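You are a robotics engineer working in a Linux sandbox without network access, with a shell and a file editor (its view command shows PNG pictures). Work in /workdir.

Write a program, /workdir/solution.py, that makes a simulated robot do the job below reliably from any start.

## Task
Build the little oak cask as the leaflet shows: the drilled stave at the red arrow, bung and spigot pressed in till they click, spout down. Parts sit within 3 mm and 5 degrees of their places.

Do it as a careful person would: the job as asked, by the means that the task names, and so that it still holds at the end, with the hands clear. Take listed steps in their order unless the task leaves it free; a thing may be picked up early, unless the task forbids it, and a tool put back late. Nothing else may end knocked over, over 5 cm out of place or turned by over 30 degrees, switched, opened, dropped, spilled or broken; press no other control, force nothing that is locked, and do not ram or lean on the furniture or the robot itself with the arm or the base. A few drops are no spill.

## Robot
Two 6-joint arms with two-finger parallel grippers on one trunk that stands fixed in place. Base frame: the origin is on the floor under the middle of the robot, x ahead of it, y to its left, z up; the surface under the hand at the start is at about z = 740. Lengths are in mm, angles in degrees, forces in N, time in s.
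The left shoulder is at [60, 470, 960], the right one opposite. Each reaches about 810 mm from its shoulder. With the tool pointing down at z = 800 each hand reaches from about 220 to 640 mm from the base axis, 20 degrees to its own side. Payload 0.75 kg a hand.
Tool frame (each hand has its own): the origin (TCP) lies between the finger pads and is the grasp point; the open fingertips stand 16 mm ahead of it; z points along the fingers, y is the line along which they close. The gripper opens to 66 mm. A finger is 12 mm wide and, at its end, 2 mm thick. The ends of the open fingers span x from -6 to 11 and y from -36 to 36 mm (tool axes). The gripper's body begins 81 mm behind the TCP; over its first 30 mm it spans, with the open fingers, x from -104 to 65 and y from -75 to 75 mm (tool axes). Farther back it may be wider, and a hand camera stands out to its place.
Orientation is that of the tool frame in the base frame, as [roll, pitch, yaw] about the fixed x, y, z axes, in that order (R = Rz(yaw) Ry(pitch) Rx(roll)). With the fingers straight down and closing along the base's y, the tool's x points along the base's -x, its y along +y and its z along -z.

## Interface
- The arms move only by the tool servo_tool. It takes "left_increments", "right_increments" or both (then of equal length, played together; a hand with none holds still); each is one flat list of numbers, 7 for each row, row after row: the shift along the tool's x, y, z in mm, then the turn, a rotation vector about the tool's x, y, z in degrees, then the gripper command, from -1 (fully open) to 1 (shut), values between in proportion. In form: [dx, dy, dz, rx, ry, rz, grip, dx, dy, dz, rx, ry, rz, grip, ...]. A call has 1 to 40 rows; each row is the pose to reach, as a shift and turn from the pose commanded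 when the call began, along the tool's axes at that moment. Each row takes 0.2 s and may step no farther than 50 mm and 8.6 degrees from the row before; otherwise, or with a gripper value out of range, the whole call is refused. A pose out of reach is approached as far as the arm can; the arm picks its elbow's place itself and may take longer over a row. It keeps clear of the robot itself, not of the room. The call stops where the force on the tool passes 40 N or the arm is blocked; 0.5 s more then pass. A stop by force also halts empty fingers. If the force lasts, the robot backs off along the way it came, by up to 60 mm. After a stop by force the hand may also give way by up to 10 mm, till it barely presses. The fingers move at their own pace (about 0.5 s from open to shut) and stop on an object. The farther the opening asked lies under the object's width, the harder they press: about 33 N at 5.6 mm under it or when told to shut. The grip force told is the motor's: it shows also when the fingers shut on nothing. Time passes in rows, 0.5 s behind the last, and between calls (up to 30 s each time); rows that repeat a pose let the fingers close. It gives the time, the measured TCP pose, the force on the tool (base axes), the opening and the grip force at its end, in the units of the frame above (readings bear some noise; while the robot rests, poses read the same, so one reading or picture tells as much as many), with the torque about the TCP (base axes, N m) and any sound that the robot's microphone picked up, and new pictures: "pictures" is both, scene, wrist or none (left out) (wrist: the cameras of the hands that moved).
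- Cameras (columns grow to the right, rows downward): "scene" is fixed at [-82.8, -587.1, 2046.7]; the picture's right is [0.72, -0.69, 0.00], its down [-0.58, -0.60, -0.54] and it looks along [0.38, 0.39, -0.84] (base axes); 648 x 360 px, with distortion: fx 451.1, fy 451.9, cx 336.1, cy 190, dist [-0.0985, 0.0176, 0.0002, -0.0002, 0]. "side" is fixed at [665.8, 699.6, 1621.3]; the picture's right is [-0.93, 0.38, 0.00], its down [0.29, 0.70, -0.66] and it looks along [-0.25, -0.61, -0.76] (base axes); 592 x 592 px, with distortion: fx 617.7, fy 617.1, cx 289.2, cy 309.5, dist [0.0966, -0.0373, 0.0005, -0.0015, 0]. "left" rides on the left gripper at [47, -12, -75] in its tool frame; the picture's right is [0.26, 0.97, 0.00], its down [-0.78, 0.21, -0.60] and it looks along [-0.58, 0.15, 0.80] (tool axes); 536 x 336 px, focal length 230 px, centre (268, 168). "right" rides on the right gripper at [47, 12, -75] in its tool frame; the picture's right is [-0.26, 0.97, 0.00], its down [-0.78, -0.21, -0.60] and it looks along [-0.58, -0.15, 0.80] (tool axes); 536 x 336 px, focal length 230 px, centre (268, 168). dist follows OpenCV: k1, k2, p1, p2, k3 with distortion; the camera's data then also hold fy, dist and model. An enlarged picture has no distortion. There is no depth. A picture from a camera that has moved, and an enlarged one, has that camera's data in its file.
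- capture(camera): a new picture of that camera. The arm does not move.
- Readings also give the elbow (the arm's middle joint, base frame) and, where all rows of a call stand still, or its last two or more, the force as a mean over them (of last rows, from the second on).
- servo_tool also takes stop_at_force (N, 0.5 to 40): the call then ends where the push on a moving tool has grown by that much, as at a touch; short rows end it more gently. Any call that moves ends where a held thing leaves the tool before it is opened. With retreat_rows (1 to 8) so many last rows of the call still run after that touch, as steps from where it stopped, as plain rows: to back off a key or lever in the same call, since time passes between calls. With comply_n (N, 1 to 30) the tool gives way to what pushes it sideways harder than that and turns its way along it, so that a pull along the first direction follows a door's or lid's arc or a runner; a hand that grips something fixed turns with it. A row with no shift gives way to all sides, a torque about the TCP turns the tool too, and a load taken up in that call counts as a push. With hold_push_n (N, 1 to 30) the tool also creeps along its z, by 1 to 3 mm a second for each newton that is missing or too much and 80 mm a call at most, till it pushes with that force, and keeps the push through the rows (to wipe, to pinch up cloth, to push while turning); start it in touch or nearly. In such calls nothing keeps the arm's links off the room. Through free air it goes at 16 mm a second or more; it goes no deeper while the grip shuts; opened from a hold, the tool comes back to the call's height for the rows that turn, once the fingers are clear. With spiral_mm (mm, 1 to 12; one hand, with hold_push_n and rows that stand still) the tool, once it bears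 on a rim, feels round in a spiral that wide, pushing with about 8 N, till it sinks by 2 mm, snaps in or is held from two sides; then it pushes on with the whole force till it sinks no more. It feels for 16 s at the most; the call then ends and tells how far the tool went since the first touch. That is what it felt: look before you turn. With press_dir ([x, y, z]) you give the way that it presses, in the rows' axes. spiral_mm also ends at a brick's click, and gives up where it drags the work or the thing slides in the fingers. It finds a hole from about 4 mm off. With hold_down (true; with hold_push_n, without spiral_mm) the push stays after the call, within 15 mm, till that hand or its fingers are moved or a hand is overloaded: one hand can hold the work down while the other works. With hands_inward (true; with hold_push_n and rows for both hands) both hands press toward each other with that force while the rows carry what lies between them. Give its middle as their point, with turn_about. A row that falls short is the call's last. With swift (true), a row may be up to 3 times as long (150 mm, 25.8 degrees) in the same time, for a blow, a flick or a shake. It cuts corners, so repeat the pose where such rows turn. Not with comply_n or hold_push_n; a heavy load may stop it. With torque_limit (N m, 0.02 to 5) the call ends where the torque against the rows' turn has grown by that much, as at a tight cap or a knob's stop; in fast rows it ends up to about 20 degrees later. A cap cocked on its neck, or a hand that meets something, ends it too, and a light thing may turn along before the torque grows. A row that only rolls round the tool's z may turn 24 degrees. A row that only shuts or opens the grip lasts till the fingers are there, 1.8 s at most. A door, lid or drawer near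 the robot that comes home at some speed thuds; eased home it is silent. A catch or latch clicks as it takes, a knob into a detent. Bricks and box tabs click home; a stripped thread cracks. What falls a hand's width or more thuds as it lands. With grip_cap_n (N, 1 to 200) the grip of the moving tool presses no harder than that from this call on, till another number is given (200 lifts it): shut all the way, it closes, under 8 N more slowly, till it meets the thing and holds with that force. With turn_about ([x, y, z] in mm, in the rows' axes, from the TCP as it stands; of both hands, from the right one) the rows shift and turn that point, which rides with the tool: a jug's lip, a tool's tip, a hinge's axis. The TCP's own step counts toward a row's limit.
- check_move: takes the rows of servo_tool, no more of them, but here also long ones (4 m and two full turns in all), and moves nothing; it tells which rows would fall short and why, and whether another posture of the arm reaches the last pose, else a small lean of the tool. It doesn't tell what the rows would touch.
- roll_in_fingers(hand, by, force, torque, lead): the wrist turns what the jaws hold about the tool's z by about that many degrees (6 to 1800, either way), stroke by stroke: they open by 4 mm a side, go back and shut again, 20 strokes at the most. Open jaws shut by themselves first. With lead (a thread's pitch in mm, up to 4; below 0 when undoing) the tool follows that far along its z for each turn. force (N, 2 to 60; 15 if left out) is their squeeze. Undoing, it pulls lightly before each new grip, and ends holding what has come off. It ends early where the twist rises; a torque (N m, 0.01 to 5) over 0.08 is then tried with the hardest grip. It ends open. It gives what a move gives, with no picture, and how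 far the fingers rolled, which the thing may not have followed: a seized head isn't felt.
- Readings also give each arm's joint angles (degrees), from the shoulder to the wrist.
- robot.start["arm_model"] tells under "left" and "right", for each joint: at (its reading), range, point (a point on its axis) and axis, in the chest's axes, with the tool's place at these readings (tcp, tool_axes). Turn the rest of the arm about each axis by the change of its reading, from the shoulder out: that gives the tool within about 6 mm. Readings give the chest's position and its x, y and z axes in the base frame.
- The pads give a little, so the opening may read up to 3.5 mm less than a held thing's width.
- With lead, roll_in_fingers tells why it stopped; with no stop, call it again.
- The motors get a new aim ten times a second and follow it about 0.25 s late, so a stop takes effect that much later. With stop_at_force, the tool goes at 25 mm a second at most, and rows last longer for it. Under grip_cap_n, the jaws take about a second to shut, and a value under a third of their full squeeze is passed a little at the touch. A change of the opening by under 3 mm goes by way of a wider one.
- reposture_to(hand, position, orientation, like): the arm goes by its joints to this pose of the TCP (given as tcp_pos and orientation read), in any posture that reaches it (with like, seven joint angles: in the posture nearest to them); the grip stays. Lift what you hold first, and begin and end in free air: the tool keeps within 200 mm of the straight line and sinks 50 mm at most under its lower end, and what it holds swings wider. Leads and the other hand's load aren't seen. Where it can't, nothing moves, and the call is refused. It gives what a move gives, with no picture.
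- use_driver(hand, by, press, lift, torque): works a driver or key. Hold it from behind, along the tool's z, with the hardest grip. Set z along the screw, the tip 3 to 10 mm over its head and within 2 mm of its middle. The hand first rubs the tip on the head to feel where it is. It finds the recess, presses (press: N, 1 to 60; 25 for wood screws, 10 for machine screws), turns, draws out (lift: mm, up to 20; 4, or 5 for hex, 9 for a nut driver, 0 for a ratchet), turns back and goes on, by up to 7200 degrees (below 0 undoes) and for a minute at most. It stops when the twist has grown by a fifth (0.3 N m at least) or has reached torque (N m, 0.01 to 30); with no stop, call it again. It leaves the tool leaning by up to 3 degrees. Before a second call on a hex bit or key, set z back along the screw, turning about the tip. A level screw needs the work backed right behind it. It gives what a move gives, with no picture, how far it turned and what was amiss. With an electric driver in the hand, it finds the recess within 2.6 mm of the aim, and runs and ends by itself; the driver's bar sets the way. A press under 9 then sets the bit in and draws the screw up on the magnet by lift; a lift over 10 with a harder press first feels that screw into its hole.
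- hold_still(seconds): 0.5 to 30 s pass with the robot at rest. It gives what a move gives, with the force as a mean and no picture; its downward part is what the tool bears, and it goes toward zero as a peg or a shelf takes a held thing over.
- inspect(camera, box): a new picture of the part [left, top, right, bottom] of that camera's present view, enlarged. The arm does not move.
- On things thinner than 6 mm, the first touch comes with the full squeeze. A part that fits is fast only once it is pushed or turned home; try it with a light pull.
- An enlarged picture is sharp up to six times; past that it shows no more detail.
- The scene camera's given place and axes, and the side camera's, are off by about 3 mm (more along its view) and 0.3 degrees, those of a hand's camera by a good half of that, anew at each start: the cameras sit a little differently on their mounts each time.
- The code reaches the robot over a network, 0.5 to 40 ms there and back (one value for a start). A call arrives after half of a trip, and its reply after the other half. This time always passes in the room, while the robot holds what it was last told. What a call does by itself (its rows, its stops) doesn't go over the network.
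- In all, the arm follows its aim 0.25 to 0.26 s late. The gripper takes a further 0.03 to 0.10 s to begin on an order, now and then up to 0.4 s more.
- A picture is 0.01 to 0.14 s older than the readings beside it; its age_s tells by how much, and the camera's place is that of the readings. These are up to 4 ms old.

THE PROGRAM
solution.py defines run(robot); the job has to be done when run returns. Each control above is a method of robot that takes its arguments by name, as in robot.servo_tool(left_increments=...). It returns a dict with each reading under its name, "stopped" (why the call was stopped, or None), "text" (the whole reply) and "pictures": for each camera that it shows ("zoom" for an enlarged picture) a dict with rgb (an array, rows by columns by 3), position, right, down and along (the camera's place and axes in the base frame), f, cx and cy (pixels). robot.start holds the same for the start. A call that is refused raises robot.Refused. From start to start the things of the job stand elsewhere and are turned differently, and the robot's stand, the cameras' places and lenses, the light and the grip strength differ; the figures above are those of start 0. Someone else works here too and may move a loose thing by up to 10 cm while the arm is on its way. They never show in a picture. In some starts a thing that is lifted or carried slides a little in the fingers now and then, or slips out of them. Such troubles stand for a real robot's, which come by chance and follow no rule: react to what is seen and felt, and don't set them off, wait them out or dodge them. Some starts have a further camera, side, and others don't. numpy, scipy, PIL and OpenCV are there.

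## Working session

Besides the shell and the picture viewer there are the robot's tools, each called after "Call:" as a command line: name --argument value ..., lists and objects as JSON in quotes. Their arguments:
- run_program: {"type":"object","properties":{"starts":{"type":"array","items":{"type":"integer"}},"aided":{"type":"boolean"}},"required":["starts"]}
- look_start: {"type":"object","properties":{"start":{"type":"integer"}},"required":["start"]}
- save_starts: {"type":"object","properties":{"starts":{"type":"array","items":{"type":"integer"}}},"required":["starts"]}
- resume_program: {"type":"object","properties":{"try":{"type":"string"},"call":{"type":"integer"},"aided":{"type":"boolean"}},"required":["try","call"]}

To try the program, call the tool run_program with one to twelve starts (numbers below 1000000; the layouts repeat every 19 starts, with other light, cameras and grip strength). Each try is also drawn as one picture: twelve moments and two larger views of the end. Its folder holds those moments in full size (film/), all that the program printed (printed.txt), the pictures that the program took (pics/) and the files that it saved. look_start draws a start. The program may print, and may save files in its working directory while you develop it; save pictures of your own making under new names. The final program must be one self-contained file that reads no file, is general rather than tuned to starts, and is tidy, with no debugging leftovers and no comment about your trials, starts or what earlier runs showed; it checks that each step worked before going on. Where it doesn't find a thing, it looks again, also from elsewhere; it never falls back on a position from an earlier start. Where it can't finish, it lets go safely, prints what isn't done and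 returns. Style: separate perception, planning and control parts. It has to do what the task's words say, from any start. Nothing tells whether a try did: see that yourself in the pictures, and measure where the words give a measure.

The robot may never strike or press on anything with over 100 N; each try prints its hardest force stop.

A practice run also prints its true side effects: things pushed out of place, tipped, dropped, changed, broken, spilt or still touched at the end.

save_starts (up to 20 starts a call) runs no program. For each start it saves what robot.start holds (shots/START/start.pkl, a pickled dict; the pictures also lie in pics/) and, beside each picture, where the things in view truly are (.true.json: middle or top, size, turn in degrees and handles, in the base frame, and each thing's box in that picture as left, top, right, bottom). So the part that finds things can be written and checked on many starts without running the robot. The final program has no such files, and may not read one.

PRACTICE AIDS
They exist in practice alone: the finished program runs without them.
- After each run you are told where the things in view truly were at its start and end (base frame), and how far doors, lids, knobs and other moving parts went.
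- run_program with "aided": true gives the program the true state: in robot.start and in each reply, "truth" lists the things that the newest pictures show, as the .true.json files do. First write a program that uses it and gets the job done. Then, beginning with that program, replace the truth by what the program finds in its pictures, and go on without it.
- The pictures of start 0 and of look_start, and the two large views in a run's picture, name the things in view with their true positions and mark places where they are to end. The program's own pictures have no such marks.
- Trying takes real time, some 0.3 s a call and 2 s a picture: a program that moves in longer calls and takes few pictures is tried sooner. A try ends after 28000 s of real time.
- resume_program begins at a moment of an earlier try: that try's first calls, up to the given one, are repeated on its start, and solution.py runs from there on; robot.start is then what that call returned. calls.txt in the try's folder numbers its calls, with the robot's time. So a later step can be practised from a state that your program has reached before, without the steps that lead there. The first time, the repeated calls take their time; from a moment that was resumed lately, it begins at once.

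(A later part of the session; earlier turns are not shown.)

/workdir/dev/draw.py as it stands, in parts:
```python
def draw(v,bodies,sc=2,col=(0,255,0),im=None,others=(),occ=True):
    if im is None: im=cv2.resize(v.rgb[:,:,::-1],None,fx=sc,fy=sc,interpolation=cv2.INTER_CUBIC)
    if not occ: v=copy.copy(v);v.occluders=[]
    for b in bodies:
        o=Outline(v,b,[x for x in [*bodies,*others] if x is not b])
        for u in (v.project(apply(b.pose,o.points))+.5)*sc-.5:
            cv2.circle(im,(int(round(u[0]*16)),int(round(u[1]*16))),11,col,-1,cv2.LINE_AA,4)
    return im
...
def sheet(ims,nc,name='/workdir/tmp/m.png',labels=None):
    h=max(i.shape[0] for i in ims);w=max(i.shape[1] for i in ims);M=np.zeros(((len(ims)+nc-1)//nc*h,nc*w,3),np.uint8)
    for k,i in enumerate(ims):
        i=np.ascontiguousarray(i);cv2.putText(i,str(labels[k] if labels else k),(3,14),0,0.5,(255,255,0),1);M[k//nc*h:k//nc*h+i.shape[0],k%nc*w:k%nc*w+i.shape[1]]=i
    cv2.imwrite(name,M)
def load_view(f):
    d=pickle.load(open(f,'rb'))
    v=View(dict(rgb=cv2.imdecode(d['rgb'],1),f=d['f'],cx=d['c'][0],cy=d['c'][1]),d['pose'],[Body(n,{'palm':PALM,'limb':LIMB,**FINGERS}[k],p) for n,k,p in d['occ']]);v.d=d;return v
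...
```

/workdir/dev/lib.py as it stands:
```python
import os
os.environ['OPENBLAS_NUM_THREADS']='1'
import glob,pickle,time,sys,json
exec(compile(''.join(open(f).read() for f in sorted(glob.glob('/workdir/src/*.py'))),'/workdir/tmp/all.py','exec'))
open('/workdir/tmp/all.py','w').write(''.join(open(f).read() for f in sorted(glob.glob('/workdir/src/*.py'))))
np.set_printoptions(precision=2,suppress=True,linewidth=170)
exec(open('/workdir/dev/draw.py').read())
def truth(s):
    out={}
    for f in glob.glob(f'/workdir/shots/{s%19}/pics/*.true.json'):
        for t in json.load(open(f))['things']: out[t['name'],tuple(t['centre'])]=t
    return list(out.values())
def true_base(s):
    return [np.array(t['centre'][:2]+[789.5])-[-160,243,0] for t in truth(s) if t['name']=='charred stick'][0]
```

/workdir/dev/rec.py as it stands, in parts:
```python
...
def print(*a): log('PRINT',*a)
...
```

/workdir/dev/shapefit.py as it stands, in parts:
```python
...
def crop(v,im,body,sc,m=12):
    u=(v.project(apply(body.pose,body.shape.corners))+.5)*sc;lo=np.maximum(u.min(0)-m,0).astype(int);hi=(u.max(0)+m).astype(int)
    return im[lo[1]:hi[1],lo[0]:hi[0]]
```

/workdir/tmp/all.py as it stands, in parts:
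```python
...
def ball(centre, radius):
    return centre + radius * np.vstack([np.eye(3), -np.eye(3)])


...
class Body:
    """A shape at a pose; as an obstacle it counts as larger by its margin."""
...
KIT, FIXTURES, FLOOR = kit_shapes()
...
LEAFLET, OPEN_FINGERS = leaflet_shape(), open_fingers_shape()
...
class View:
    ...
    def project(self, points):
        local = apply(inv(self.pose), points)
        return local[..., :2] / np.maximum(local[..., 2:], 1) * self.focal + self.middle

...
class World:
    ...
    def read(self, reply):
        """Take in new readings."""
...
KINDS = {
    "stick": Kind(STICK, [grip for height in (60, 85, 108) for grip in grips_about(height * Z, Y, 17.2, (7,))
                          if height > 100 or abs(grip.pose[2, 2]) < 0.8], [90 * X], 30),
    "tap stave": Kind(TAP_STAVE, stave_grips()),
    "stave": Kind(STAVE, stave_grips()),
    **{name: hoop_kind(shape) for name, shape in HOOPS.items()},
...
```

View /workdir/runs/022_start19/film.png

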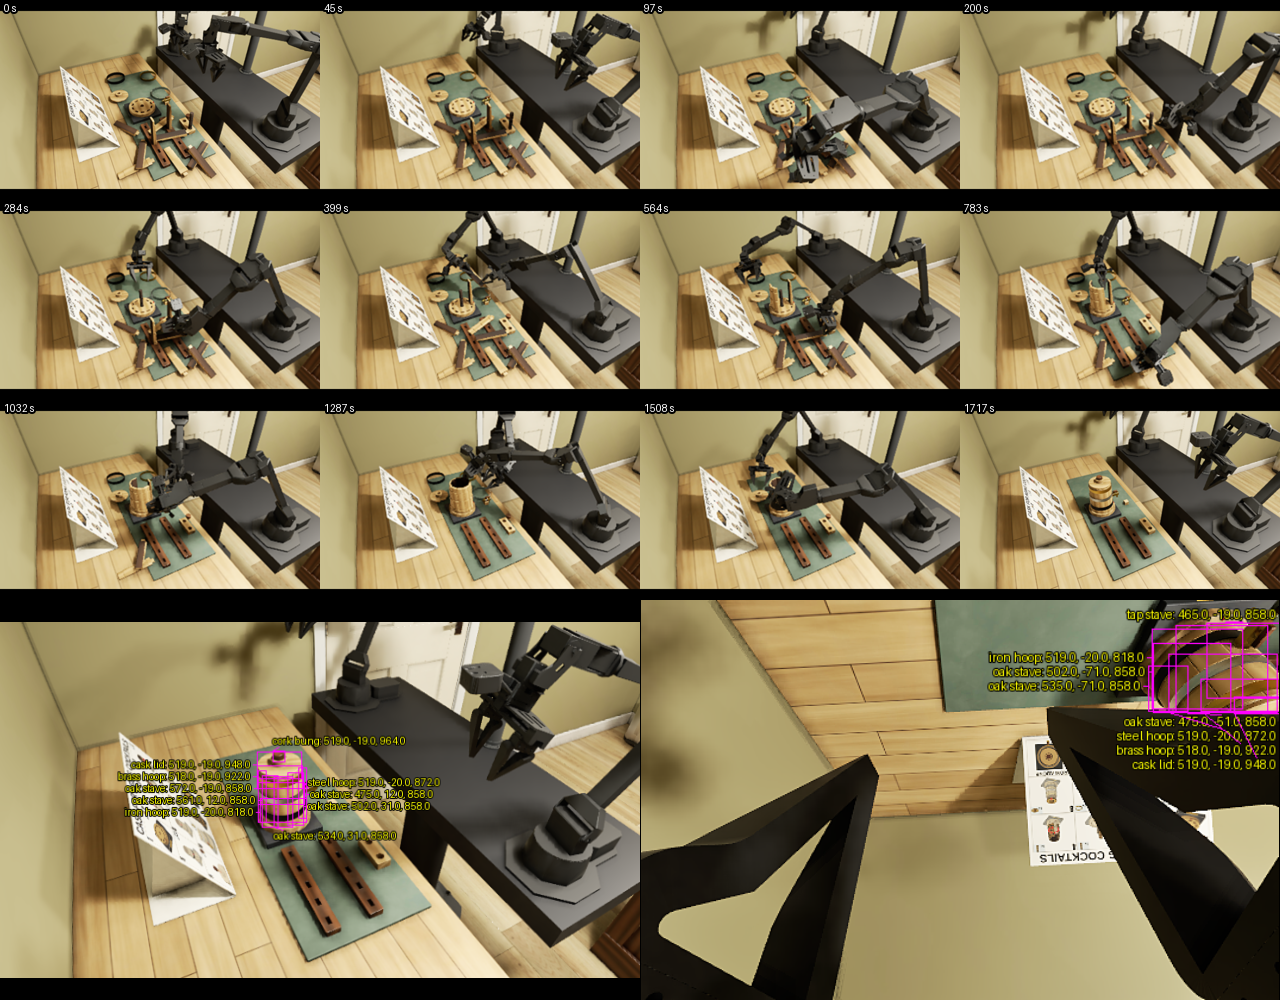

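```bash
cd /workdir && cat dev/lg.sh; for s in 19 20 21 22; do echo "== $s"; awk '/CK bung/{f=1} f' runs/022_start$s/log.txt | grep -E "CK|heard|lean|miss|grip|PRINT|push" | cut -c1-170 | head -42 | tail -n 24; done
```

```text
#!/bin/bash
# brief log of a run
grep -E "== CK|PRINT|miss|grip |take |pass_on|insertion|STOPPED|TEXT|lean|Traceback|Error|File |END|SHORT|recover|push|lay_down|dislodge|forget" $1/log.txt | cut -c1-${2:-170}
== 19
 781 1577.4   403  == CK bung S(0) seated 15
 792 1600.1   407   miss [15.68  3.9   0.22] tip [ 3.25  2.15 15.68] rot [0.24 0.  ] sd 0.39
 795 1603.7   408   miss [17.05  2.25  0.49] tip [-2.23 -0.35 17.05] rot [-0.33  0.43] sd 0.36
 798 1607.3   409   miss [18.53  0.65  0.18] tip [-0.57  0.31 18.53] rot [-0.19  0.06] sd 0.27
 800 1610.7   409  lean left [-0. -0. -3.] F [-2.9, 3.3, 5.5] off [-1.17  0.33 -2.44] ok
 803 1610.7   410  miss [6.07 1.01 0.33] tip [-0.99  0.19  6.07] rot [-0.    0.37] sd 0.27
 804 1613.5   410   TEXT heard: snap
 804 1613.5   410   lean left [-0. -0. -7.] F [0.8, -1.3, 13.8] off [-0.9   0.49  0.6 ] ok
 806 1616.2   410  grip left 39.9 -> 40.3 F [-1.1, 0.9, 0.0]
 807 1618.6   410  == CK bung S(0) seated 15
 807 1618.6   410  == CK spigot S(180) seated 16
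 817 1641.9   418   grip left 0.0 -> 15.0 F [-2.0, 3.3, 2.1]
 819 1643.9   418  == CK spigot S(180) seated 16
 829 1659.9   422   miss [16.87  1.56  0.53] tip [-16.87   0.66  -1.42] rot [0.37 0.01] sd 0.3
 831 1663.7   422  lean left [3. 0. 0.] F [-5.1, 4.5, -0.4] off [6.66 1.68 1.38] ok
 833 1663.7   424  miss [0.07 2.49 0.53] tip [-0.07  2.04  1.43] rot [-0.05 -0.52] sd 0.36
 834 1666.8   424   TEXT heard: snap
 834 1666.8   424   lean left [7. 0. 0.] F [-14.2, 8.7, 0.8] off [3.66 1.03 1.35] ok
 836 1669.7   424  grip left 28.5 -> 28.9 F [-2.6, 5.4, -0.5]
 837 1672.3   424  == CK spigot S(180) seated 16
 846 1702.8   427   miss fit iron hoop 5 views 141/0.69/318 [0.35 1.39 0.43] home
 846 1702.8   431   miss fit steel hoop 5 views 121/0.59/358 [0.49 0.93 0.32] home
 846 1702.8   431   miss fit brass hoop 5 views 110/0.65/278 [0.24 0.61 0.22] home
 846 1702.8   432   miss fit lid 5 views 141/0.52/521 [0.16 1.68 0.23] home
== 20
 935 1981.2   473  == CK bung S(0) seated 15
 946 2007.3   478   miss [12.47  0.21  0.35] tip [-0.05  0.21 12.47] rot [-0.2   0.31] sd 0.27
 948 2010.9   478  lean left [-0.  0. -3.] F [4.0, -2.8, 7.4] off [-2.39  1.62 -2.11] ok
 950 2010.9   478  miss [6.86 1.32 0.47] tip [-0.7   1.11  6.86] rot [-0.1   0.48] sd 0.26
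 951 2013.8   478   TEXT heard: snap
 951 2013.8   479   lean left [-0.  0. -7.] F [7.4, -6.2, 15.4] off [-0.4   1.9   0.27] ok
 953 2016.5   479  grip left 39.7 -> 40.4 F [3.6, -3.4, 1.2]
 954 2019.1   479  == CK bung S(0) seated 15
 954 2019.1   479  == CK spigot S(180) seated 16
 965 2050.2   485   grip left 0.0 -> 15.0 F [-2.4, 6.0, 2.8]
 967 2052.1   485  == CK spigot S(180) seated 16
 977 2067.7   489   miss [15.34  3.79  0.71] tip [-15.34   3.65   1.02] rot [0.14 0.04] sd 0.32
 980 2070.5   489   miss [16.67  0.96  0.27] tip [-16.67  -0.05   0.96] rot [ 0.06 -0.25] sd 0.29
 982 2074.0   489  lean left [3. 0. 0.] F [-6.7, 5.4, -0.6] off [3.9  2.81 1.77] ok
 984 2074.0   490  miss [3.09 3.65 0.63] tip [-3.09  2.94  2.17] rot [ 0.35 -0.34] sd 0.35
 985 2076.8   490   TEXT heard: snap
 985 2076.8   490   lean left [7. 0. 0.] F [-11.7, 4.7, 0.5] off [3.07 2.65 2.39] ok
 986 2078.2   490  TEXT heard: pop
 987 2079.5   490  grip left 28.5 -> 29.2 F [1.0, -3.9, -1.2]
 988 2081.9   490  == CK spigot S(180) seated 16
 999 2110.9   495   miss fit iron hoop 6 views 114/0.68/269 [0.26 0.95 0.71] home
 999 2110.9   501   miss fit steel hoop 6 views 138/0.56/446 [0.61 0.78 1.05] home
 999 2110.9   502   miss fit brass hoop 6 views 171/0.59/503 [0.44 0.6  0.81] home
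 999 2110.9   503   miss fit lid 6 views 311/0.52/1146 [0.03 1.62 0.63] home
== 21
 821 1668.0   452   grip left 0.0 -> 26.5 F [-0.3, 1.0, 1.8]
 823 1669.9   452  == CK bung S(0) seated 15
 833 1687.0   456   miss [12.24  0.2   0.69] tip [ 0.1   0.18 12.24] rot [0.65 0.25] sd 0.39
 835 1690.5   456  lean left [ 0.  0. -3.] F [4.5, -3.6, 6.0] off [-1.38  0.65 -2.28] ok
 837 1690.5   457  miss [7.01 0.48 0.31] tip [-0.38  0.29  7.01] rot [0.15 0.27] sd 0.32
 838 1693.4   457   TEXT heard: snap
 838 1693.4   457   lean left [ 0.  0. -7.] F [6.3, -4.3, 15.5] off [-0.25  0.73  0.09] ok
 840 1696.1   457  grip left 40.0 -> 39.6 F [7.7, -4.6, 3.7]
 841 1698.7   457  == CK bung S(0) seated 15
 841 1698.7   457  == CK spigot S(180) seated 16
 853 1740.5   470   grip left 0.0 -> 15.0 F [-2.2, 3.1, 2.1]
 855 1742.5   470  == CK spigot S(180) seated 16
 865 1757.2   475   miss [16.43  2.66  0.17] tip [-16.43   2.18   1.53] rot [-0.16 -0.07] sd 0.34
 867 1760.7   475  lean left [3. 0. 0.] F [-6.0, 4.5, -0.4] off [6.02 1.79 1.49] ok
 870 1760.7   476  miss [0.89 2.43 0.64] tip [-0.89  1.92  1.48] rot [-0.03 -0.58] sd 0.38
 871 1763.8   476   TEXT heard: snap
 871 1763.8   476   lean left [7. 0. 0.] F [-13.6, 7.5, 0.9] off [5.09 2.1  2.03] ok
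 873 1766.5   476  TEXT heard: pop
 873 1766.5   476  grip left 28.5 -> 28.1 F [1.2, -3.0, 0.1]
 874 1768.9   476  == CK spigot S(180) seated 16
 884 1789.4   481   miss fit iron hoop 6 views 104/0.65/256 [0.4  0.66 0.73] home
 884 1789.4   485   miss fit steel hoop 6 views 96/0.59/280 [0.28 0.35 0.29] home
 884 1789.4   487   miss fit brass hoop 6 views 84/0.59/242 [0.21 0.67 0.33] home
 884 1789.4   487   miss fit lid 6 views 170/0.53/618 [0.55 1.24 1.01] home
== 22
1002 2048.9   537   grip right 0.0 -> 26.5 F [-3.1, -6.5, 4.0]
1005 2052.7   537  == CK bung S(0) seated 15
1015 2067.7   542   miss [23.01  1.05  0.49] tip [-0.91 -0.51 23.01] rot [ 0.06 -0.49] sd 0.3
1017 2072.1   542  lean right [ 0. -0. -3.] F [1.3, 0.7, 6.9] off [ 0.18 -0.28 -2.45] ok
1019 2072.1   544  miss [6.32 0.15 0.53] tip [-0.12 -0.1   6.32] rot [0.49 0.21] sd 0.37
1020 2075.2   544   TEXT heard: snap
1020 2075.2   544   lean right [ 0.  -0.1 -7. ] F [7.9, 2.4, 18.2] off [ 0.17 -0.21  1.35] ok
1022 2078.0   544  grip right 40.1 -> 40.4 F [-1.7, -0.8, 0.0]
1023 2080.4   544  == CK bung S(0) seated 15
1023 2080.4   544  == CK spigot S(180) seated 16
1035 2116.1   554   grip right 0.0 -> 15.1 F [-1.5, -1.8, 2.9]
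1037 2118.0   554  == CK spigot S(180) seated 16
1048 2140.0   562   miss [17.04  0.97  0.9 ] tip [-17.04  -0.3    0.92] rot [-0.81  0.3 ] sd 0.31
1050 2144.4   562  lean right [ 3.  0. -0.] F [-3.5, -0.6, -1.1] off [ 4.81 -1.42  1.15] ok
1052 2144.4   563  miss [2.8  2.32 0.99] tip [-2.8  -1.44  1.81] rot [ 0.75 -0.42] sd 0.34
1053 2147.0   563   TEXT heard: snap
1053 2147.0   563   lean right [ 7.  0. -0.] F [-13.4, -6.9, 0.7] off [ 4.5  -2.46  2.63] ok
1054 2148.4   563  TEXT heard: pop
1055 2149.8   563  grip right 28.6 -> 28.1 F [0.6, 1.4, 0.0]
1056 2152.1   563  == CK spigot S(180) seated 16
1066 2178.7   568   miss fit iron hoop 6 views 119/0.64/301 [1.18 0.82 0.28] home
1066 2178.7   573   miss fit steel hoop 6 views 120/0.55/404 [0.9  0.47 0.53] home
1066 2178.7   575   miss fit brass hoop 6 views 142/0.56/463 [0.26 0.46 0.29] home
1066 2178.7   576   miss fit lid 6 views 168/0.44/906 [-0.18  1.94  0.33] home
```

```bash
cd /workdir && grep -H "heard" runs/0*/log.txt | awk '{print $1, $(NF-1), $NF}' | sed 's/log.txt:.* \(heard\|:\)/ /' | sort | uniq -c | awk '{print $1,$2,$NF}' | tr '\n' ';' | cut -c1-2500; echo; for s in 19 20 21 22; do echo $s; grep -n "" runs/022_start$s/moves.txt | tail -n 16 | head -9 | cut -d: -f2- | python -c "
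import sys,json,numpy as np
np.set_printoptions(precision=2,suppress=True,linewidth=200)
for l in sys.stdin:
    c,h,k,a,q,F,T,w=json.loads(l);print(c,h,np.array(a)-q,F,T,w)"; done; ls runs/022_start20/film
```

```text
1 runs/019_start4/log.txt: thud;1 runs/021_start0/ snap;2 runs/022_start19/ snap;1 runs/022_start20/ pop;2 runs/022_start20/ snap;1 runs/022_start21/ pop;2 runs/022_start21/ snap;1 runs/022_start22/ pop;2 runs/022_start22/ snap;

19
820 left [ 0.14 -0.55 -1.63  0.1   0.55  0.63] [-4.5, 9.2, -0.4] [-0.08, -0.04, 0.0] 15.0
821 right [ 0.29 -0.5  -0.94  0.34 -0.21 -0.46] [-4.9, -2.0, 1.4] [-0.03, 0.07, 0.04] 65.6
824 right [-0.15 -1.42 -0.16  0.16  0.07  0.63] [4.5, 2.0, -3.1] [-0.16, -0.1, -0.01] 65.6
827 left [ 0.22 -0.46 -1.71 -0.02  0.69  0.42] [-4.6, 9.0, -0.3] [-0.07, -0.05, 0.02] 15.0
830 left [ 0.2  -0.48 -1.42  0.15  0.24  0.26] [-5.3, 8.9, 0.1] [-0.07, -0.04, -0.01] 15.0
831 left [ 1.29 -0.62 -1.43  0.55  0.48 -0.22] [-5.1, 4.5, -0.4] [0.01, 0.09, -0.06] 15.0
834 left [ 3.85 -0.77 -1.4   1.33 -0.27  0.21] [-14.2, 8.7, 0.8] [-0.02, 0.34, -0.03] 15.0
835 left [ 0.14 -1.07 -0.81  0.23 -0.15  0.11] [-3.4, 6.3, -2.0] [-0.07, 0.07, -0.08] 15.0
836 left [ 0.12 -1.08 -0.76  0.36 -0.2   0.02] [-2.6, 5.4, -0.5] [-0.01, -0.06, 0.01] 28.9
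20
969 right [ 0.23 -0.22 -1.49  0.46  0.27  0.14] [-7.3, -3.1, 2.9] [-0.05, -0.01, 0.01] 65.9
972 right [ 0.28 -1.98  0.08  0.46 -0.15  0.14] [5.7, 1.6, -4.8] [0.03, -0.01, 0.13] 65.9
975 left [ 0.18 -0.76 -0.91  0.26 -0.18  0.37] [-4.5, 6.5, 1.2] [0.05, -0.04, 0.09] 15.0
978 left [ 0.37 -0.85 -0.95 -0.17  0.01  0.75] [-4.5, 7.1, 1.4] [0.03, -0.01, 0.06] 15.0
981 left [ 0.45 -0.84 -0.85 -0.22 -0.17  0.74] [-4.5, 7.6, 1.1] [0.01, -0.03, 0.07] 15.0
982 left [ 1.42 -1.03 -0.97  0.46 -0.04  0.31] [-6.7, 5.4, -0.6] [-0.1, 0.03, -0.09] 15.0
985 left [ 3.47 -0.54 -1.86  0.83  0.43  0.44] [-11.7, 4.7, 0.5] [0.05, 0.34, 0.03] 15.0
986 left [ 0.15 -1.46 -0.27  0.49  0.03 -0.01] [0.7, -2.3, -2.3] [0.02, -0.03, 0.03] 15.0
987 left [ 0.14 -1.44 -0.3   0.48  0.04  0.  ] [1.0, -3.9, -1.2] [-0.08, 0.04, -0.04] 29.2
21
856 left [ 0.34 -1.98 -1.1   0.01 -0.09  0.33] [-0.4, 0.1, -3.4] [-0.06, -0.03, 0.04] 15.0
857 right [ 0.38 -0.24 -1.47  0.66  0.23  0.68] [-9.7, -5.0, 0.5] [0.0, -0.01, 0.07] 65.6
860 right [-0.27 -1.58 -0.24  0.46  0.11 -0.16] [6.5, 2.6, -3.3] [0.0, 0.11, 0.04] 65.6
863 left [ 0.18 -0.17 -1.88  0.08  0.62  0.37] [-3.7, 6.2, 0.1] [0.05, -0.06, 0.01] 15.0
866 left [ 0.4  -0.44 -1.45 -0.17  0.25  0.54] [-5.0, 6.9, 0.7] [-0.07, -0.06, -0.02] 15.0
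867 left [ 1.3  -0.71 -1.19  0.52 -0.01  0.03] [-6.0, 4.5, -0.4] [0.0, 0.08, -0.01] 15.0
871 left [ 3.36 -0.61 -1.7   1.   -0.3   0.26] [-13.6, 7.5, 0.9] [0.03, 0.23, -0.03] 15.0
872 left [ 0.23 -1.07 -0.86  0.32  0.05  0.07] [1.1, -3.7, -0.8] [0.12, 0.03, 0.01] 15.0
873 left [ 0.19 -1.07 -0.86  0.34  0.12  0.12] [1.2, -3.0, 0.1] [0.03, 0.01, 0.04] 28.1
22
1038 right [-0.36 -2.03 -1.1   0.01 -0.05 -0.44] [-1.2, 0.1, -4.1] [0.04, -0.06, -0.01] 15.1
1039 left [-0.53 -0.73 -0.44 -0.36 -0.11 -0.48] [-6.0, 4.5, 2.2] [-0.02, -0.03, -0.15] 65.6
1042 left [-0.07 -1.94  0.23 -0.41  0.07  0.2 ] [5.2, -2.9, -3.8] [-0.09, 0.1, -0.04] 65.6
1045 right [-0.21 -0.56 -0.85 -0.38 -0.35  0.22] [-4.8, -5.5, 1.2] [0.01, -0.03, -0.03] 15.1
1049 right [-0.31 -0.63 -0.87 -0.36 -0.34  0.23] [-4.1, -5.8, 0.3] [-0.02, 0.04, -0.11] 15.1
1050 right [-1.07 -1.01 -1.11 -0.81  0.15  0.36] [-3.5, -0.6, -1.1] [0.03, 0.12, 0.06] 15.1
1053 right [-3.07 -0.37 -1.87 -0.63  0.24 -0.89] [-13.4, -6.9, 0.7] [0.04, 0.15, -0.02] 15.1
1054 right [-0.39 -1.2  -0.45  0.04 -0.17 -0.59] [0.8, 2.2, -0.3] [-0.1, 0.04, -0.01] 15.1
1055 right [-0.33 -1.2  -0.46 -0.11 -0.15 -0.1 ] [0.6, 1.4, 0.0] [-0.02, 0.03, -0.11] 28.1
00_0s.png
01_48s.png
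02_109s.png
03_206s.png
04_340s.png
05_479s.png
06_748s.png
07_1046s.png
08_1292s.png
09_1524s.png
10_1887s.png
11_2131s.png
```

```bash
cd /workdir && cat dev/show.py; tail -n 16 runs/022_start20/log.txt | cut -c1-150; tail -n 16 runs/022_start19/log.txt | cut -c1-150 | grep " v"; ls runs/022_start20 | grep -v "^v\|^ck"
```

```text
# show.py run name v1 v2 ... : crops around a thing with its supposed outline
exec(open('/workdir/dev/lib.py').read())
run,name=sys.argv[1:3];ims=[];L=[]
for a in sys.argv[3:]:
    v=load_view(f'{run}/v{int(a):03d}.pkl');T=v.d['things']
    B=[Body(n,KIT if n=='kit' else LEAFLET if n=='leaflet' else KINDS[n].shape,p) for n,p,h in T]
    sel=[b for b,(n,p,h) in zip(B,T) if name=='all' and n not in('kit','leaflet') or n==name or (name=='held' and h)]
    g=np.clip(255*(v.rgb/255.)**0.7,0,255).astype(np.uint8);v.rgb=g
    sc=536/v.size[0]
    im=draw(v,sel,sc=sc*1.0,others=[b for b in B if b not in sel]) if os.environ.get('RAW') is None else cv2.resize(g[:,:,::-1],None,fx=sc,fy=sc)
    ims.append(im[:400]);L.append(f"{a} {v.d['name']}")
sheet(ims,3,labels=L)
 985 2076.8   490   lean left [7. 0. 0.] F [-11.7, 4.7, 0.5] off [3.07 2.65 2.39] ok
 986 2078.2   490  TEXT heard: pop
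 987 2079.5   490  grip left 28.5 -> 29.2 F [1.0, -3.9, -1.2]
 988 2081.9   490  == CK spigot S(180) seated 16
 988 2081.9   490  review .
 990 2085.5   492   v479 left f362 | kit 148/0.60/148 d1.4,0.3
 993 2097.7   493   v480 left f472 | kit 127/0.68/127 d1.0,0.2
 995 2104.4   493   v481 right f442 | kit 95/0.54/95 d3.0,0.2
 997 2110.9   494   v482 right f518 | kit 141/0.57/141 d1.8,0.2
 998 2110.9   494   v483 scene f1824 | kit 92/0.55/92 d0.0,0.0
 999 2110.9   494   v484 side f4928 | kit 117/0.55/117 d0.0,0.0
 999 2110.9   495   miss fit iron hoop 6 views 114/0.68/269 [0.26 0.95 0.71] home
 999 2110.9   501   miss fit steel hoop 6 views 138/0.56/446 [0.61 0.78 1.05] home
 999 2110.9   502   miss fit brass hoop 6 views 171/0.59/503 [0.44 0.6  0.81] home
 999 2110.9   503   miss fit lid 6 views 311/0.52/1146 [0.03 1.62 0.63] home
1001 2131.4   503  END 258 MB 3979 s {'capture': (233, 305), 'reposture_to': (2, 2), 'servo_tool': (515, 2559), 'inspect': (251, 413)} 2 2 {'OPENBLAS_
 839 1679.4   425   v419 left f439 | kit 179/0.59/179 d1.4,0.1
 841 1685.0   425   v420 left f442 | kit 77/0.57/77 d0.6,0.2
 843 1694.0   426   v421 right f396 | kit 118/0.57/118 d0.8,0.1
 845 1702.8   426   v422 right f537 | kit 185/0.61/185 d0.7,0.0
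 846 1702.8   426   v423 scene f2369 | kit 127/0.53/127 d0.0,0.0
 846 1702.8   427   miss fit iron hoop 5 views 141/0.69/318 [0.35 1.39 0.43] home
 846 1702.8   431   miss fit steel hoop 5 views 121/0.59/358 [0.49 0.93 0.32] home
 846 1702.8   431   miss fit brass hoop 5 views 110/0.65/278 [0.24 0.61 0.22] home
 846 1702.8   432   miss fit lid 5 views 141/0.52/521 [0.16 1.68 0.23] home
calls.txt
film
film.png
log.txt
moves.txt
paths.txt
pics
printed.txt
solution.py
start.pkl
```

```bash
cd /workdir && cat > tmp/crop.py <<'E'
# crop.py name  run:v run:v ... : enlarged crops around a thing, raw and with outline
exec(open('/workdir/dev/lib.py').read())
name=sys.argv[1];ims=[];L=[];R=float(os.environ.get('R',45))
for a in sys.argv[2:]:
    run,k=a.split(':');v=load_view(f'runs/{run}/v{int(k):03d}.pkl');T=v.d['things']
    B=[Body(n,KIT if n=='kit' else LEAFLET if n=='leaflet' else KINDS[n].shape,p) for n,p,h in T]
    sel=[b for b,(n,p,h) in zip(B,T) if n==name or (name=='held' and h)]
    v.rgb=np.clip(255*(v.rgb/255.)**0.7,0,255).astype(np.uint8)
    px=v.project(ball(sel[0].centre,R));lo,hi=px.min(0),px.max(0);sc=300/(hi-lo).max();c=(lo+hi)/2*sc
    for im in (draw(v,sel,sc=sc,others=[b for b in B if b not in sel]),):
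        im=cv2.getRectSubPix(im,(300,300),tuple(map(float,c)));ims.append(im);L.append(a[-9:]+' '+v.d['name'])
sheet(ims,5,labels=L)
E
mv tmp/crop.py dev/crop.py; timeout 100 python dev/crop.py spigot 022_start19:{419,420,421,422,423} 022_start20:{479,480,481,482,483}
```

```text
(no output)
```

View /workdir/tmp/m.png

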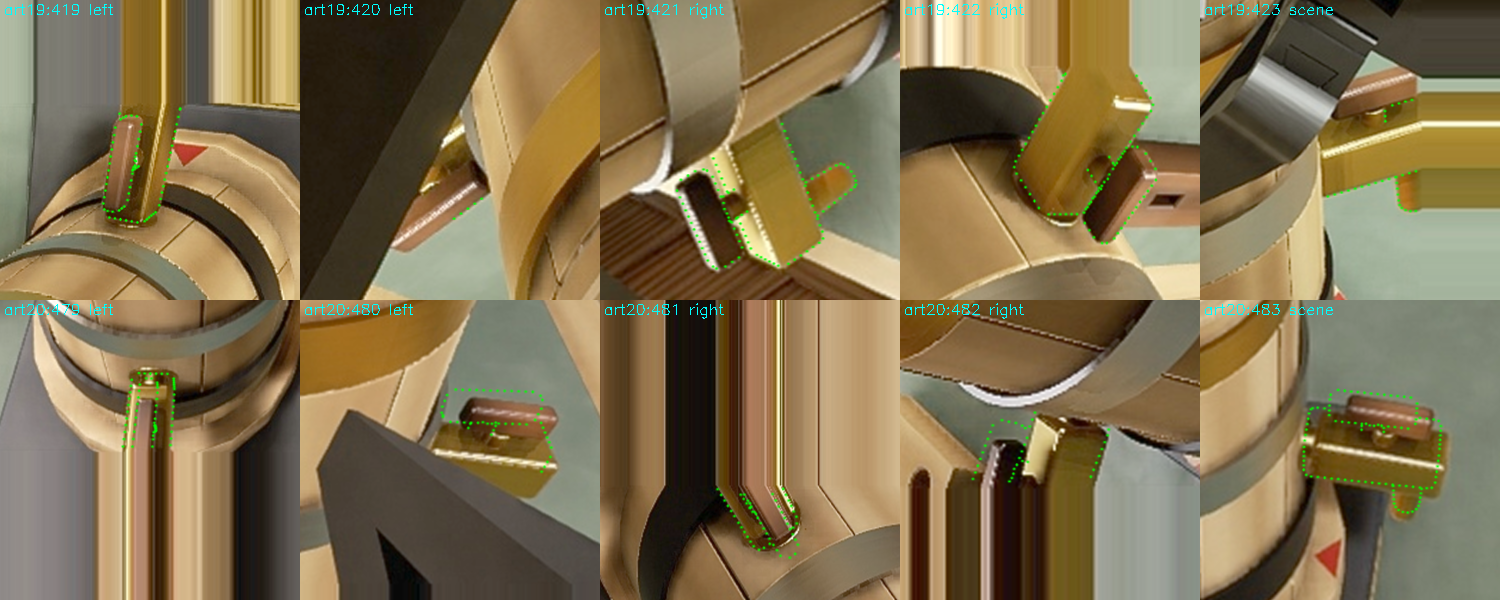

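```bash
cd /workdir && awk '$1>=560' runs/022_start34/log.txt | grep -E "CK|PRINT|grip |take |push|dislodge|forget|add|lean|STOP|SHORT" | cut -c1-175 | head -75
```

```text
 561 1151.8   271  lean left [ 0. -0. -3.] F [-7.1, 7.9, 5.0] off [-1.79  1.58 -5.65] ok
 564 1154.5   272   lean left [ 0. -0. -5.] F [-6.1, 5.7, 8.7] off [-0.52  0.82  1.67] ok
 568 1156.8   273   lean left [ 0. -0. -9.] F [-5.8, 5.0, 16.4] off [-1.37  2.22  0.53] ok
 573 1160.7   274  grip left 21.6 -> 22.3 F [0.3, -0.5, 1.4]
 574 1163.2   274  == CK stave S(-108) seated 8
 578 1163.2   276  == CK stave S(144) seated 9
 587 1187.1   286  PRINT Setback: the stave isn't where it was.
 587 1187.1   286   forget stave@[238. 421.  40.]
 602 1229.0   292    add stave@[ 37. 404. -34.]
 602 1229.0   292  == CK stave S(144) seated 9
 605 1242.9   304  take stave@[ 38. 405. -34.] G(left,w36,o54,c1.4,f-1,p[-4. -0. 23.],y[ 0.03 -1.   -0.  ],z[ 0.98  0.03 -0.19])
 607 1251.6   304  PRINT Setback: the stave has shifted.
 607 1251.6   304  == CK stave S(144) seated 9
 610 1262.8   312  take stave@[ 37. 404. -35.] G(left,w34,o53,c1.4,f-1,p[ -0.  -1. 103.],y[ 0.2  -0.98  0.02],z[0.97 0.2  0.13])
 616 1278.6   313   grip left 0.0 -> 31.4 F [-2.4, -1.7, 6.0]
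 617 1279.9   313   grip left 52.8 -> 53.2 F [-3.6, -0.3, 4.5]
 619 1282.2   313   grip left 0.0 -> 29.2 F [-8.0, -1.8, 6.7]
 621 1284.1   313  == CK stave S(144) seated 9
 625 1299.4   317  PRINT Setback: the stave isn't where it was.
 626 1299.4   317  == CK stave S(144) seated 9
 631 1317.0   320  PRINT Setback: the stave isn't where it was.
 632 1317.0   321  == CK stave S(144) seated 9
 637 1333.8   324  PRINT Setback: the stave isn't where it was.
 640 1343.9   324    grip left 42.9 -> 42.9 F [2.8, -0.8, 0.2]
 641 1346.2   324   forget stave@[  2. 484. -39.]
 655 1380.9   328    add stave@[  3. 490. -44.]
 655 1380.9   328  == CK stave S(144) seated 9
 658 1391.3   334  take stave@[  3. 490. -43.] G(left,w34,o53,c0.9,f-1,p[-3.  1. 80.],y[-0.05 -1.   -0.05],z[ 1.   -0.05 -0.06])
 664 1402.3   334   grip left 0.0 -> 33.1 F [-0.2, 1.5, 8.2]
 668 1408.5   335  == CK stave S(144) seated 9
 676 1426.9   338   grip right 0.0 -> 8.0 F [-4.5, -5.5, -0.7]
 677 1428.2   338   grip left 49.1 -> 49.0 F [-2.8, 4.0, 0.5]
 680 1430.5   338  == CK stave S(144) seated 9
 697 1476.9   342  lean right [ 0. -0. -3.] F [5.6, 6.5, 7.0] off [-0.78 -1.07 -9.15] ok
 701 1479.7   342  grip right 21.5 -> 21.3 F [-3.9, -3.9, 0.3]
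 702 1482.0   342  == CK stave S(144) seated 9
 706 1482.0   344  == CK stave S(-144) seated 10
 710 1500.1   350  take stave@[106. 227. -33.] G(left,w34,o64,c7.8,f-1,p[-9.  1. 83.],y[-0.11 -0.9   0.43],z[ 0.86 -0.3  -0.41])
 716 1515.0   351   grip left 0.0 -> 31.9 F [-9.4, 3.0, 3.1]
 717 1516.3   351   grip left 63.7 -> 63.5 F [-11.4, 2.9, 4.0]
 719 1519.0   351   grip left 0.0 -> 0.0 F [-3.8, 0.9, 2.5]
 721 1521.5   351   grip left 63.7 -> 63.7 F [-2.8, 0.3, 3.1]
 722 1524.0   351  PRINT Setback: the stave wasn't gripped as planned.
 722 1524.0   351   forget stave@[107. 227. -34.]
 736 1555.2   355    add stave@[142. 227. -44.]
 736 1555.2   355  == CK stave S(-144) seated 10
 736 1555.2   357  dislodge stave@[142. 227. -44.]
 739 1565.8   359   push stave@[141. 227. -45.] . . .
 742 1575.4   359    grip left 0.0 -> 0.4 F [2.1, -0.6, -4.3]
 746 1581.1   359    lean left [-0. -0. -5.] F [-4.6, 1.0, 15.0] off [-0.37 -0.73  1.11] ok
 747 1588.2   359    lean left [-3.   0.5 -5. ] F [9.8, -1.2, 5.4] off [-2.69  2.06 -4.02] ok
 753 1598.9   361  == CK stave S(-144) seated 10
 753 1598.9   363  dislodge stave@[142. 227. -47.]
 756 1605.0   364   push stave@[141. 227. -45.] . . .
 759 1614.3   364    grip left 0.0 -> 0.0 F [3.6, -1.6, -3.6]
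 763 1620.1   365    lean left [-0. -0. -5.] F [4.0, 1.2, 11.0] off [-0.07  1.58  1.71] ok
 764 1627.3   365    lean left [-3.   0.2 -5. ] F [13.0, -2.8, 3.9] off [-1.14  7.55 -3.43] ok
 770 1637.7   366  == CK stave S(-144) seated 10
 779 1658.5   371  PRINT Setback: the stave isn't where it was.
 779 1658.5   371   forget stave@[122. 225. -47.]
 792 1684.2   377    add stave@[148. 226. -43.]
 792 1684.2   377  == CK stave S(-144) seated 10
 792 1684.2   378  dislodge stave@[148. 226. -43.]
 795 1694.7   379   push stave@[150. 226. -44.] . . .
 798 1700.8   380    grip left 0.0 -> 0.1 F [8.9, -2.7, -2.6]
 802 1706.7   380    lean left [-0. -0. -5.] F [6.2, -0.9, 10.9] off [-0.61  2.25 -0.2 ] ok
 803 1714.0   380    lean left [-3.   0.2 -5. ] F [8.4, -0.9, 8.7] off [-1.69  4.37 -0.3 ] ok
 809 1721.5   382  == CK stave S(-144) seated 10
 812 1728.0   387  dislodge stave@[127. 228. -43.]
 815 1731.8   389   push stave@[128. 228. -44.] . . .
 818 1737.2   389    grip left 0.0 -> 0.0 F [9.6, -3.8, -2.2]
 822 1742.9   389    lean left [-0. -0. -5.] F [-3.3, 1.0, 11.9] off [-0.21 -0.94  0.61] ok
 823 1750.9   389    lean left [-2.9  0.6 -5. ] F [9.9, -2.7, 5.3] off [-4.49  1.97 -3.27] ok
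 829 1758.5   391  == CK stave S(-144) seated 10
 838 1782.6   411  take stave@[ 96. 232. -34.] G(left,w34,o66,c7.6,f-1,p[  4.  -4. 117.],y[-0.11 -0.79 -0.6 ],z[-0.57  0.54 -0.62])
```

```bash
cd /workdir && awk '$1>=706 && $1<=840' runs/022_start34/log.txt | grep -E " v[0-9]+ " | grep stave | cut -c1-110 | head -40; timeout 100 python dev/show.py runs/022_start34 stave $(awk '$1>=706 && $1<=840' runs/022_start34/log.txt | grep -E " v[0-9]+ " | grep stave | awk '{print substr($4,2)}' | awk 'NR%3==1' | head -9)
```

```text
 709 1500.1   348   v344 left f230 | kit 163/0.70/163 d0.5,0.2 | stave 111/0.77/113 d0.9,0.8
 710 1500.1   350   v345 left f623 | kit 8/0.41/3 d0.2,0.0 | stave 100/0.86/100 d0.1,0.5
 712 1509.4   350   v346 left f230 | kit 40/0.54/40 d1.0,0.4 | stave 85/0.84/85 d1.4,0.8
 714 1511.6   351   v347 left f230 | kit 21/0.47/21 d1.7,0.2 | stave 83/0.83/83 d1.1,0.4
 738 1565.8   357    v355 left f230 | kit 90/0.71/90 d1.0,0.1 | stave 61/0.57/61 d1.0,1.4
 739 1565.8   359    v356 left f540 | kit 13/0.80/13 d0.1,0.0 | stave 69/0.62/69 d1.3,0.3
 741 1573.6   359    v357 left f230 | kit 59/0.76/59 d1.0,0.1 | stave 104/0.81/104 d1.9,0.6
 752 1598.9   360    v359 left f230 | kit 149/0.66/149 d0.4,0.3 | stave NO 12/0.41/4 | stave 62/0.64/17 d29.9,
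 753 1598.9   361  v360 left f708 | kit 17/0.64/3 d0.2,0.1 | stave 76/0.72/79 d1.7,1.5
 755 1605.0   363    v361 left f230 | kit 136/0.60/136 d0.9,0.1 | stave 77/0.71/21 d1.6,3.1
 756 1605.0   364    v362 left f485 | kit 13/0.73/13 d0.1,0.1 | stave 93/0.77/93 d0.6,0.9
 758 1612.6   364    v363 left f230 | kit 27/0.85/27 d1.4,0.1 | stave 90/0.77/27 d2.2,0.5
 769 1637.7   365    v365 left f230 | kit 150/0.68/63 d3.3,1.0 | stave 21/0.56/6 d6.8,36.7
 770 1637.7   366  v366 left f560 | kit 19/0.70/19 d0.1,0.0 | stave 35/0.62/2 d6.6,8.0
 772 1645.3   369   v367 left f230 | kit 113/0.55/67 d6.1,0.5 | stave NO -7/0.03/-7 | stave NO -6/0.18/-3
 773 1645.3   369   v368 left f684 | kit 74/0.68/74 d2.8,0.2 | stave NO -17/0.03/-17
 775 1650.8   370   v369 left f230 | kit 34/0.53/9 d5.7,0.8 | stave NO -15/0.12/-15 | stave NO 13/0.42/9
 776 1650.8   370   v370 left f502 | kit 13/0.80/13 d0.8,0.1 | stave NO -21/0.11/-19
 778 1658.5   371   v371 left f230 | kit 86/0.58/86 d4.8,0.6 | stave NO -16/0.02/-15 | stave NO -10/0.12/-7
 779 1658.5   371    v372 left f618 | kit 40/0.74/40 d1.5,0.1 | stave NO -30/0.02/-30
 794 1694.7   379    v380 left f230 | kit 41/0.58/3 d2.8,0.7 | stave 88/0.68/88 d2.3,4.8
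 795 1694.7   379    v381 left f425 | kit 13/0.78/9 d0.1,0.1 | stave 122/0.79/121 d0.2,0.6
 797 1699.0   380    v382 left f230 | kit 27/0.60/2 d4.2,0.6 | stave 53/0.74/53 d1.1,0.3
 808 1721.5   381    v384 left f230 | kit 75/0.68/56 d5.0,0.8 | stave 57/0.62/11 d6.9,10.6
 809 1721.5   382  v385 left f563 | kit 6/0.49/7 d0.9,0.1 | stave 49/0.64/49 d0.3,0.6
 811 1728.0   386   v386 left f230 | kit 53/0.56/9 d4.2,0.7 | stave NO 63/0.61/0 | stave 69/0.64/15 d5.0,5.2
 812 1728.0   387    v387 left f379 | kit 14/0.54/3 d0.9,0.1 | stave 116/0.74/116 d0.3,0.3
 814 1731.8   388    v388 left f230 | kit 178/0.67/178 d2.8,0.8 | stave 68/0.63/68 d0.4,1.0
 815 1731.8   389    v389 left f613 | kit 17/0.67/17 d0.1,0.0 | stave 98/0.74/97 d0.7,1.4
 817 1735.3   389    v390 left f230 | kit 108/0.64/42 d4.6,0.8 | stave 52/0.62/52 d1.0,0.2
 828 1758.5   390    v392 left f230 | kit 136/0.64/136 d2.7,0.8 | stave 41/0.51/2 d5.0,24.6
 829 1758.5   391  v393 left f649 | kit 26/0.73/6 d0.2,0.1 | stave NO 8/0.31/5
 831 1772.2   401   v394 left f230 | kit 278/0.61/278 d1.6,0.2 | stave NO 8/0.32/4 | stave NO 9/0.33/6
 832 1772.2   402   v395 left f501 | kit 56/0.53/17 d0.4,0.1 | stave NO 7/0.31/10
 834 1775.4   402   v396 left f230 | kit 310/0.63/310 d2.4,0.4 | stave NO 3/0.28/3 | stave NO 3/0.31/1
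 835 1775.4   403   v397 left f548 | kit 11/0.40/7 d0.4,0.1 | stave NO 2/0.28/3
 837 1782.6   403   v398 left f230 | kit 168/0.76/168 d3.2,0.5 | stave 35/0.79/4 d8.1,9.2
 838 1782.6   411   v399 left f678 | kit 60/0.74/60 d0.2,0.0 | stave 38/0.49/39 d2.3,0.5
 840 1797.4   412  v400 left f230 | kit 175/0.59/175 d2.7,0.3 | stave NO -22/0.11/-10
```

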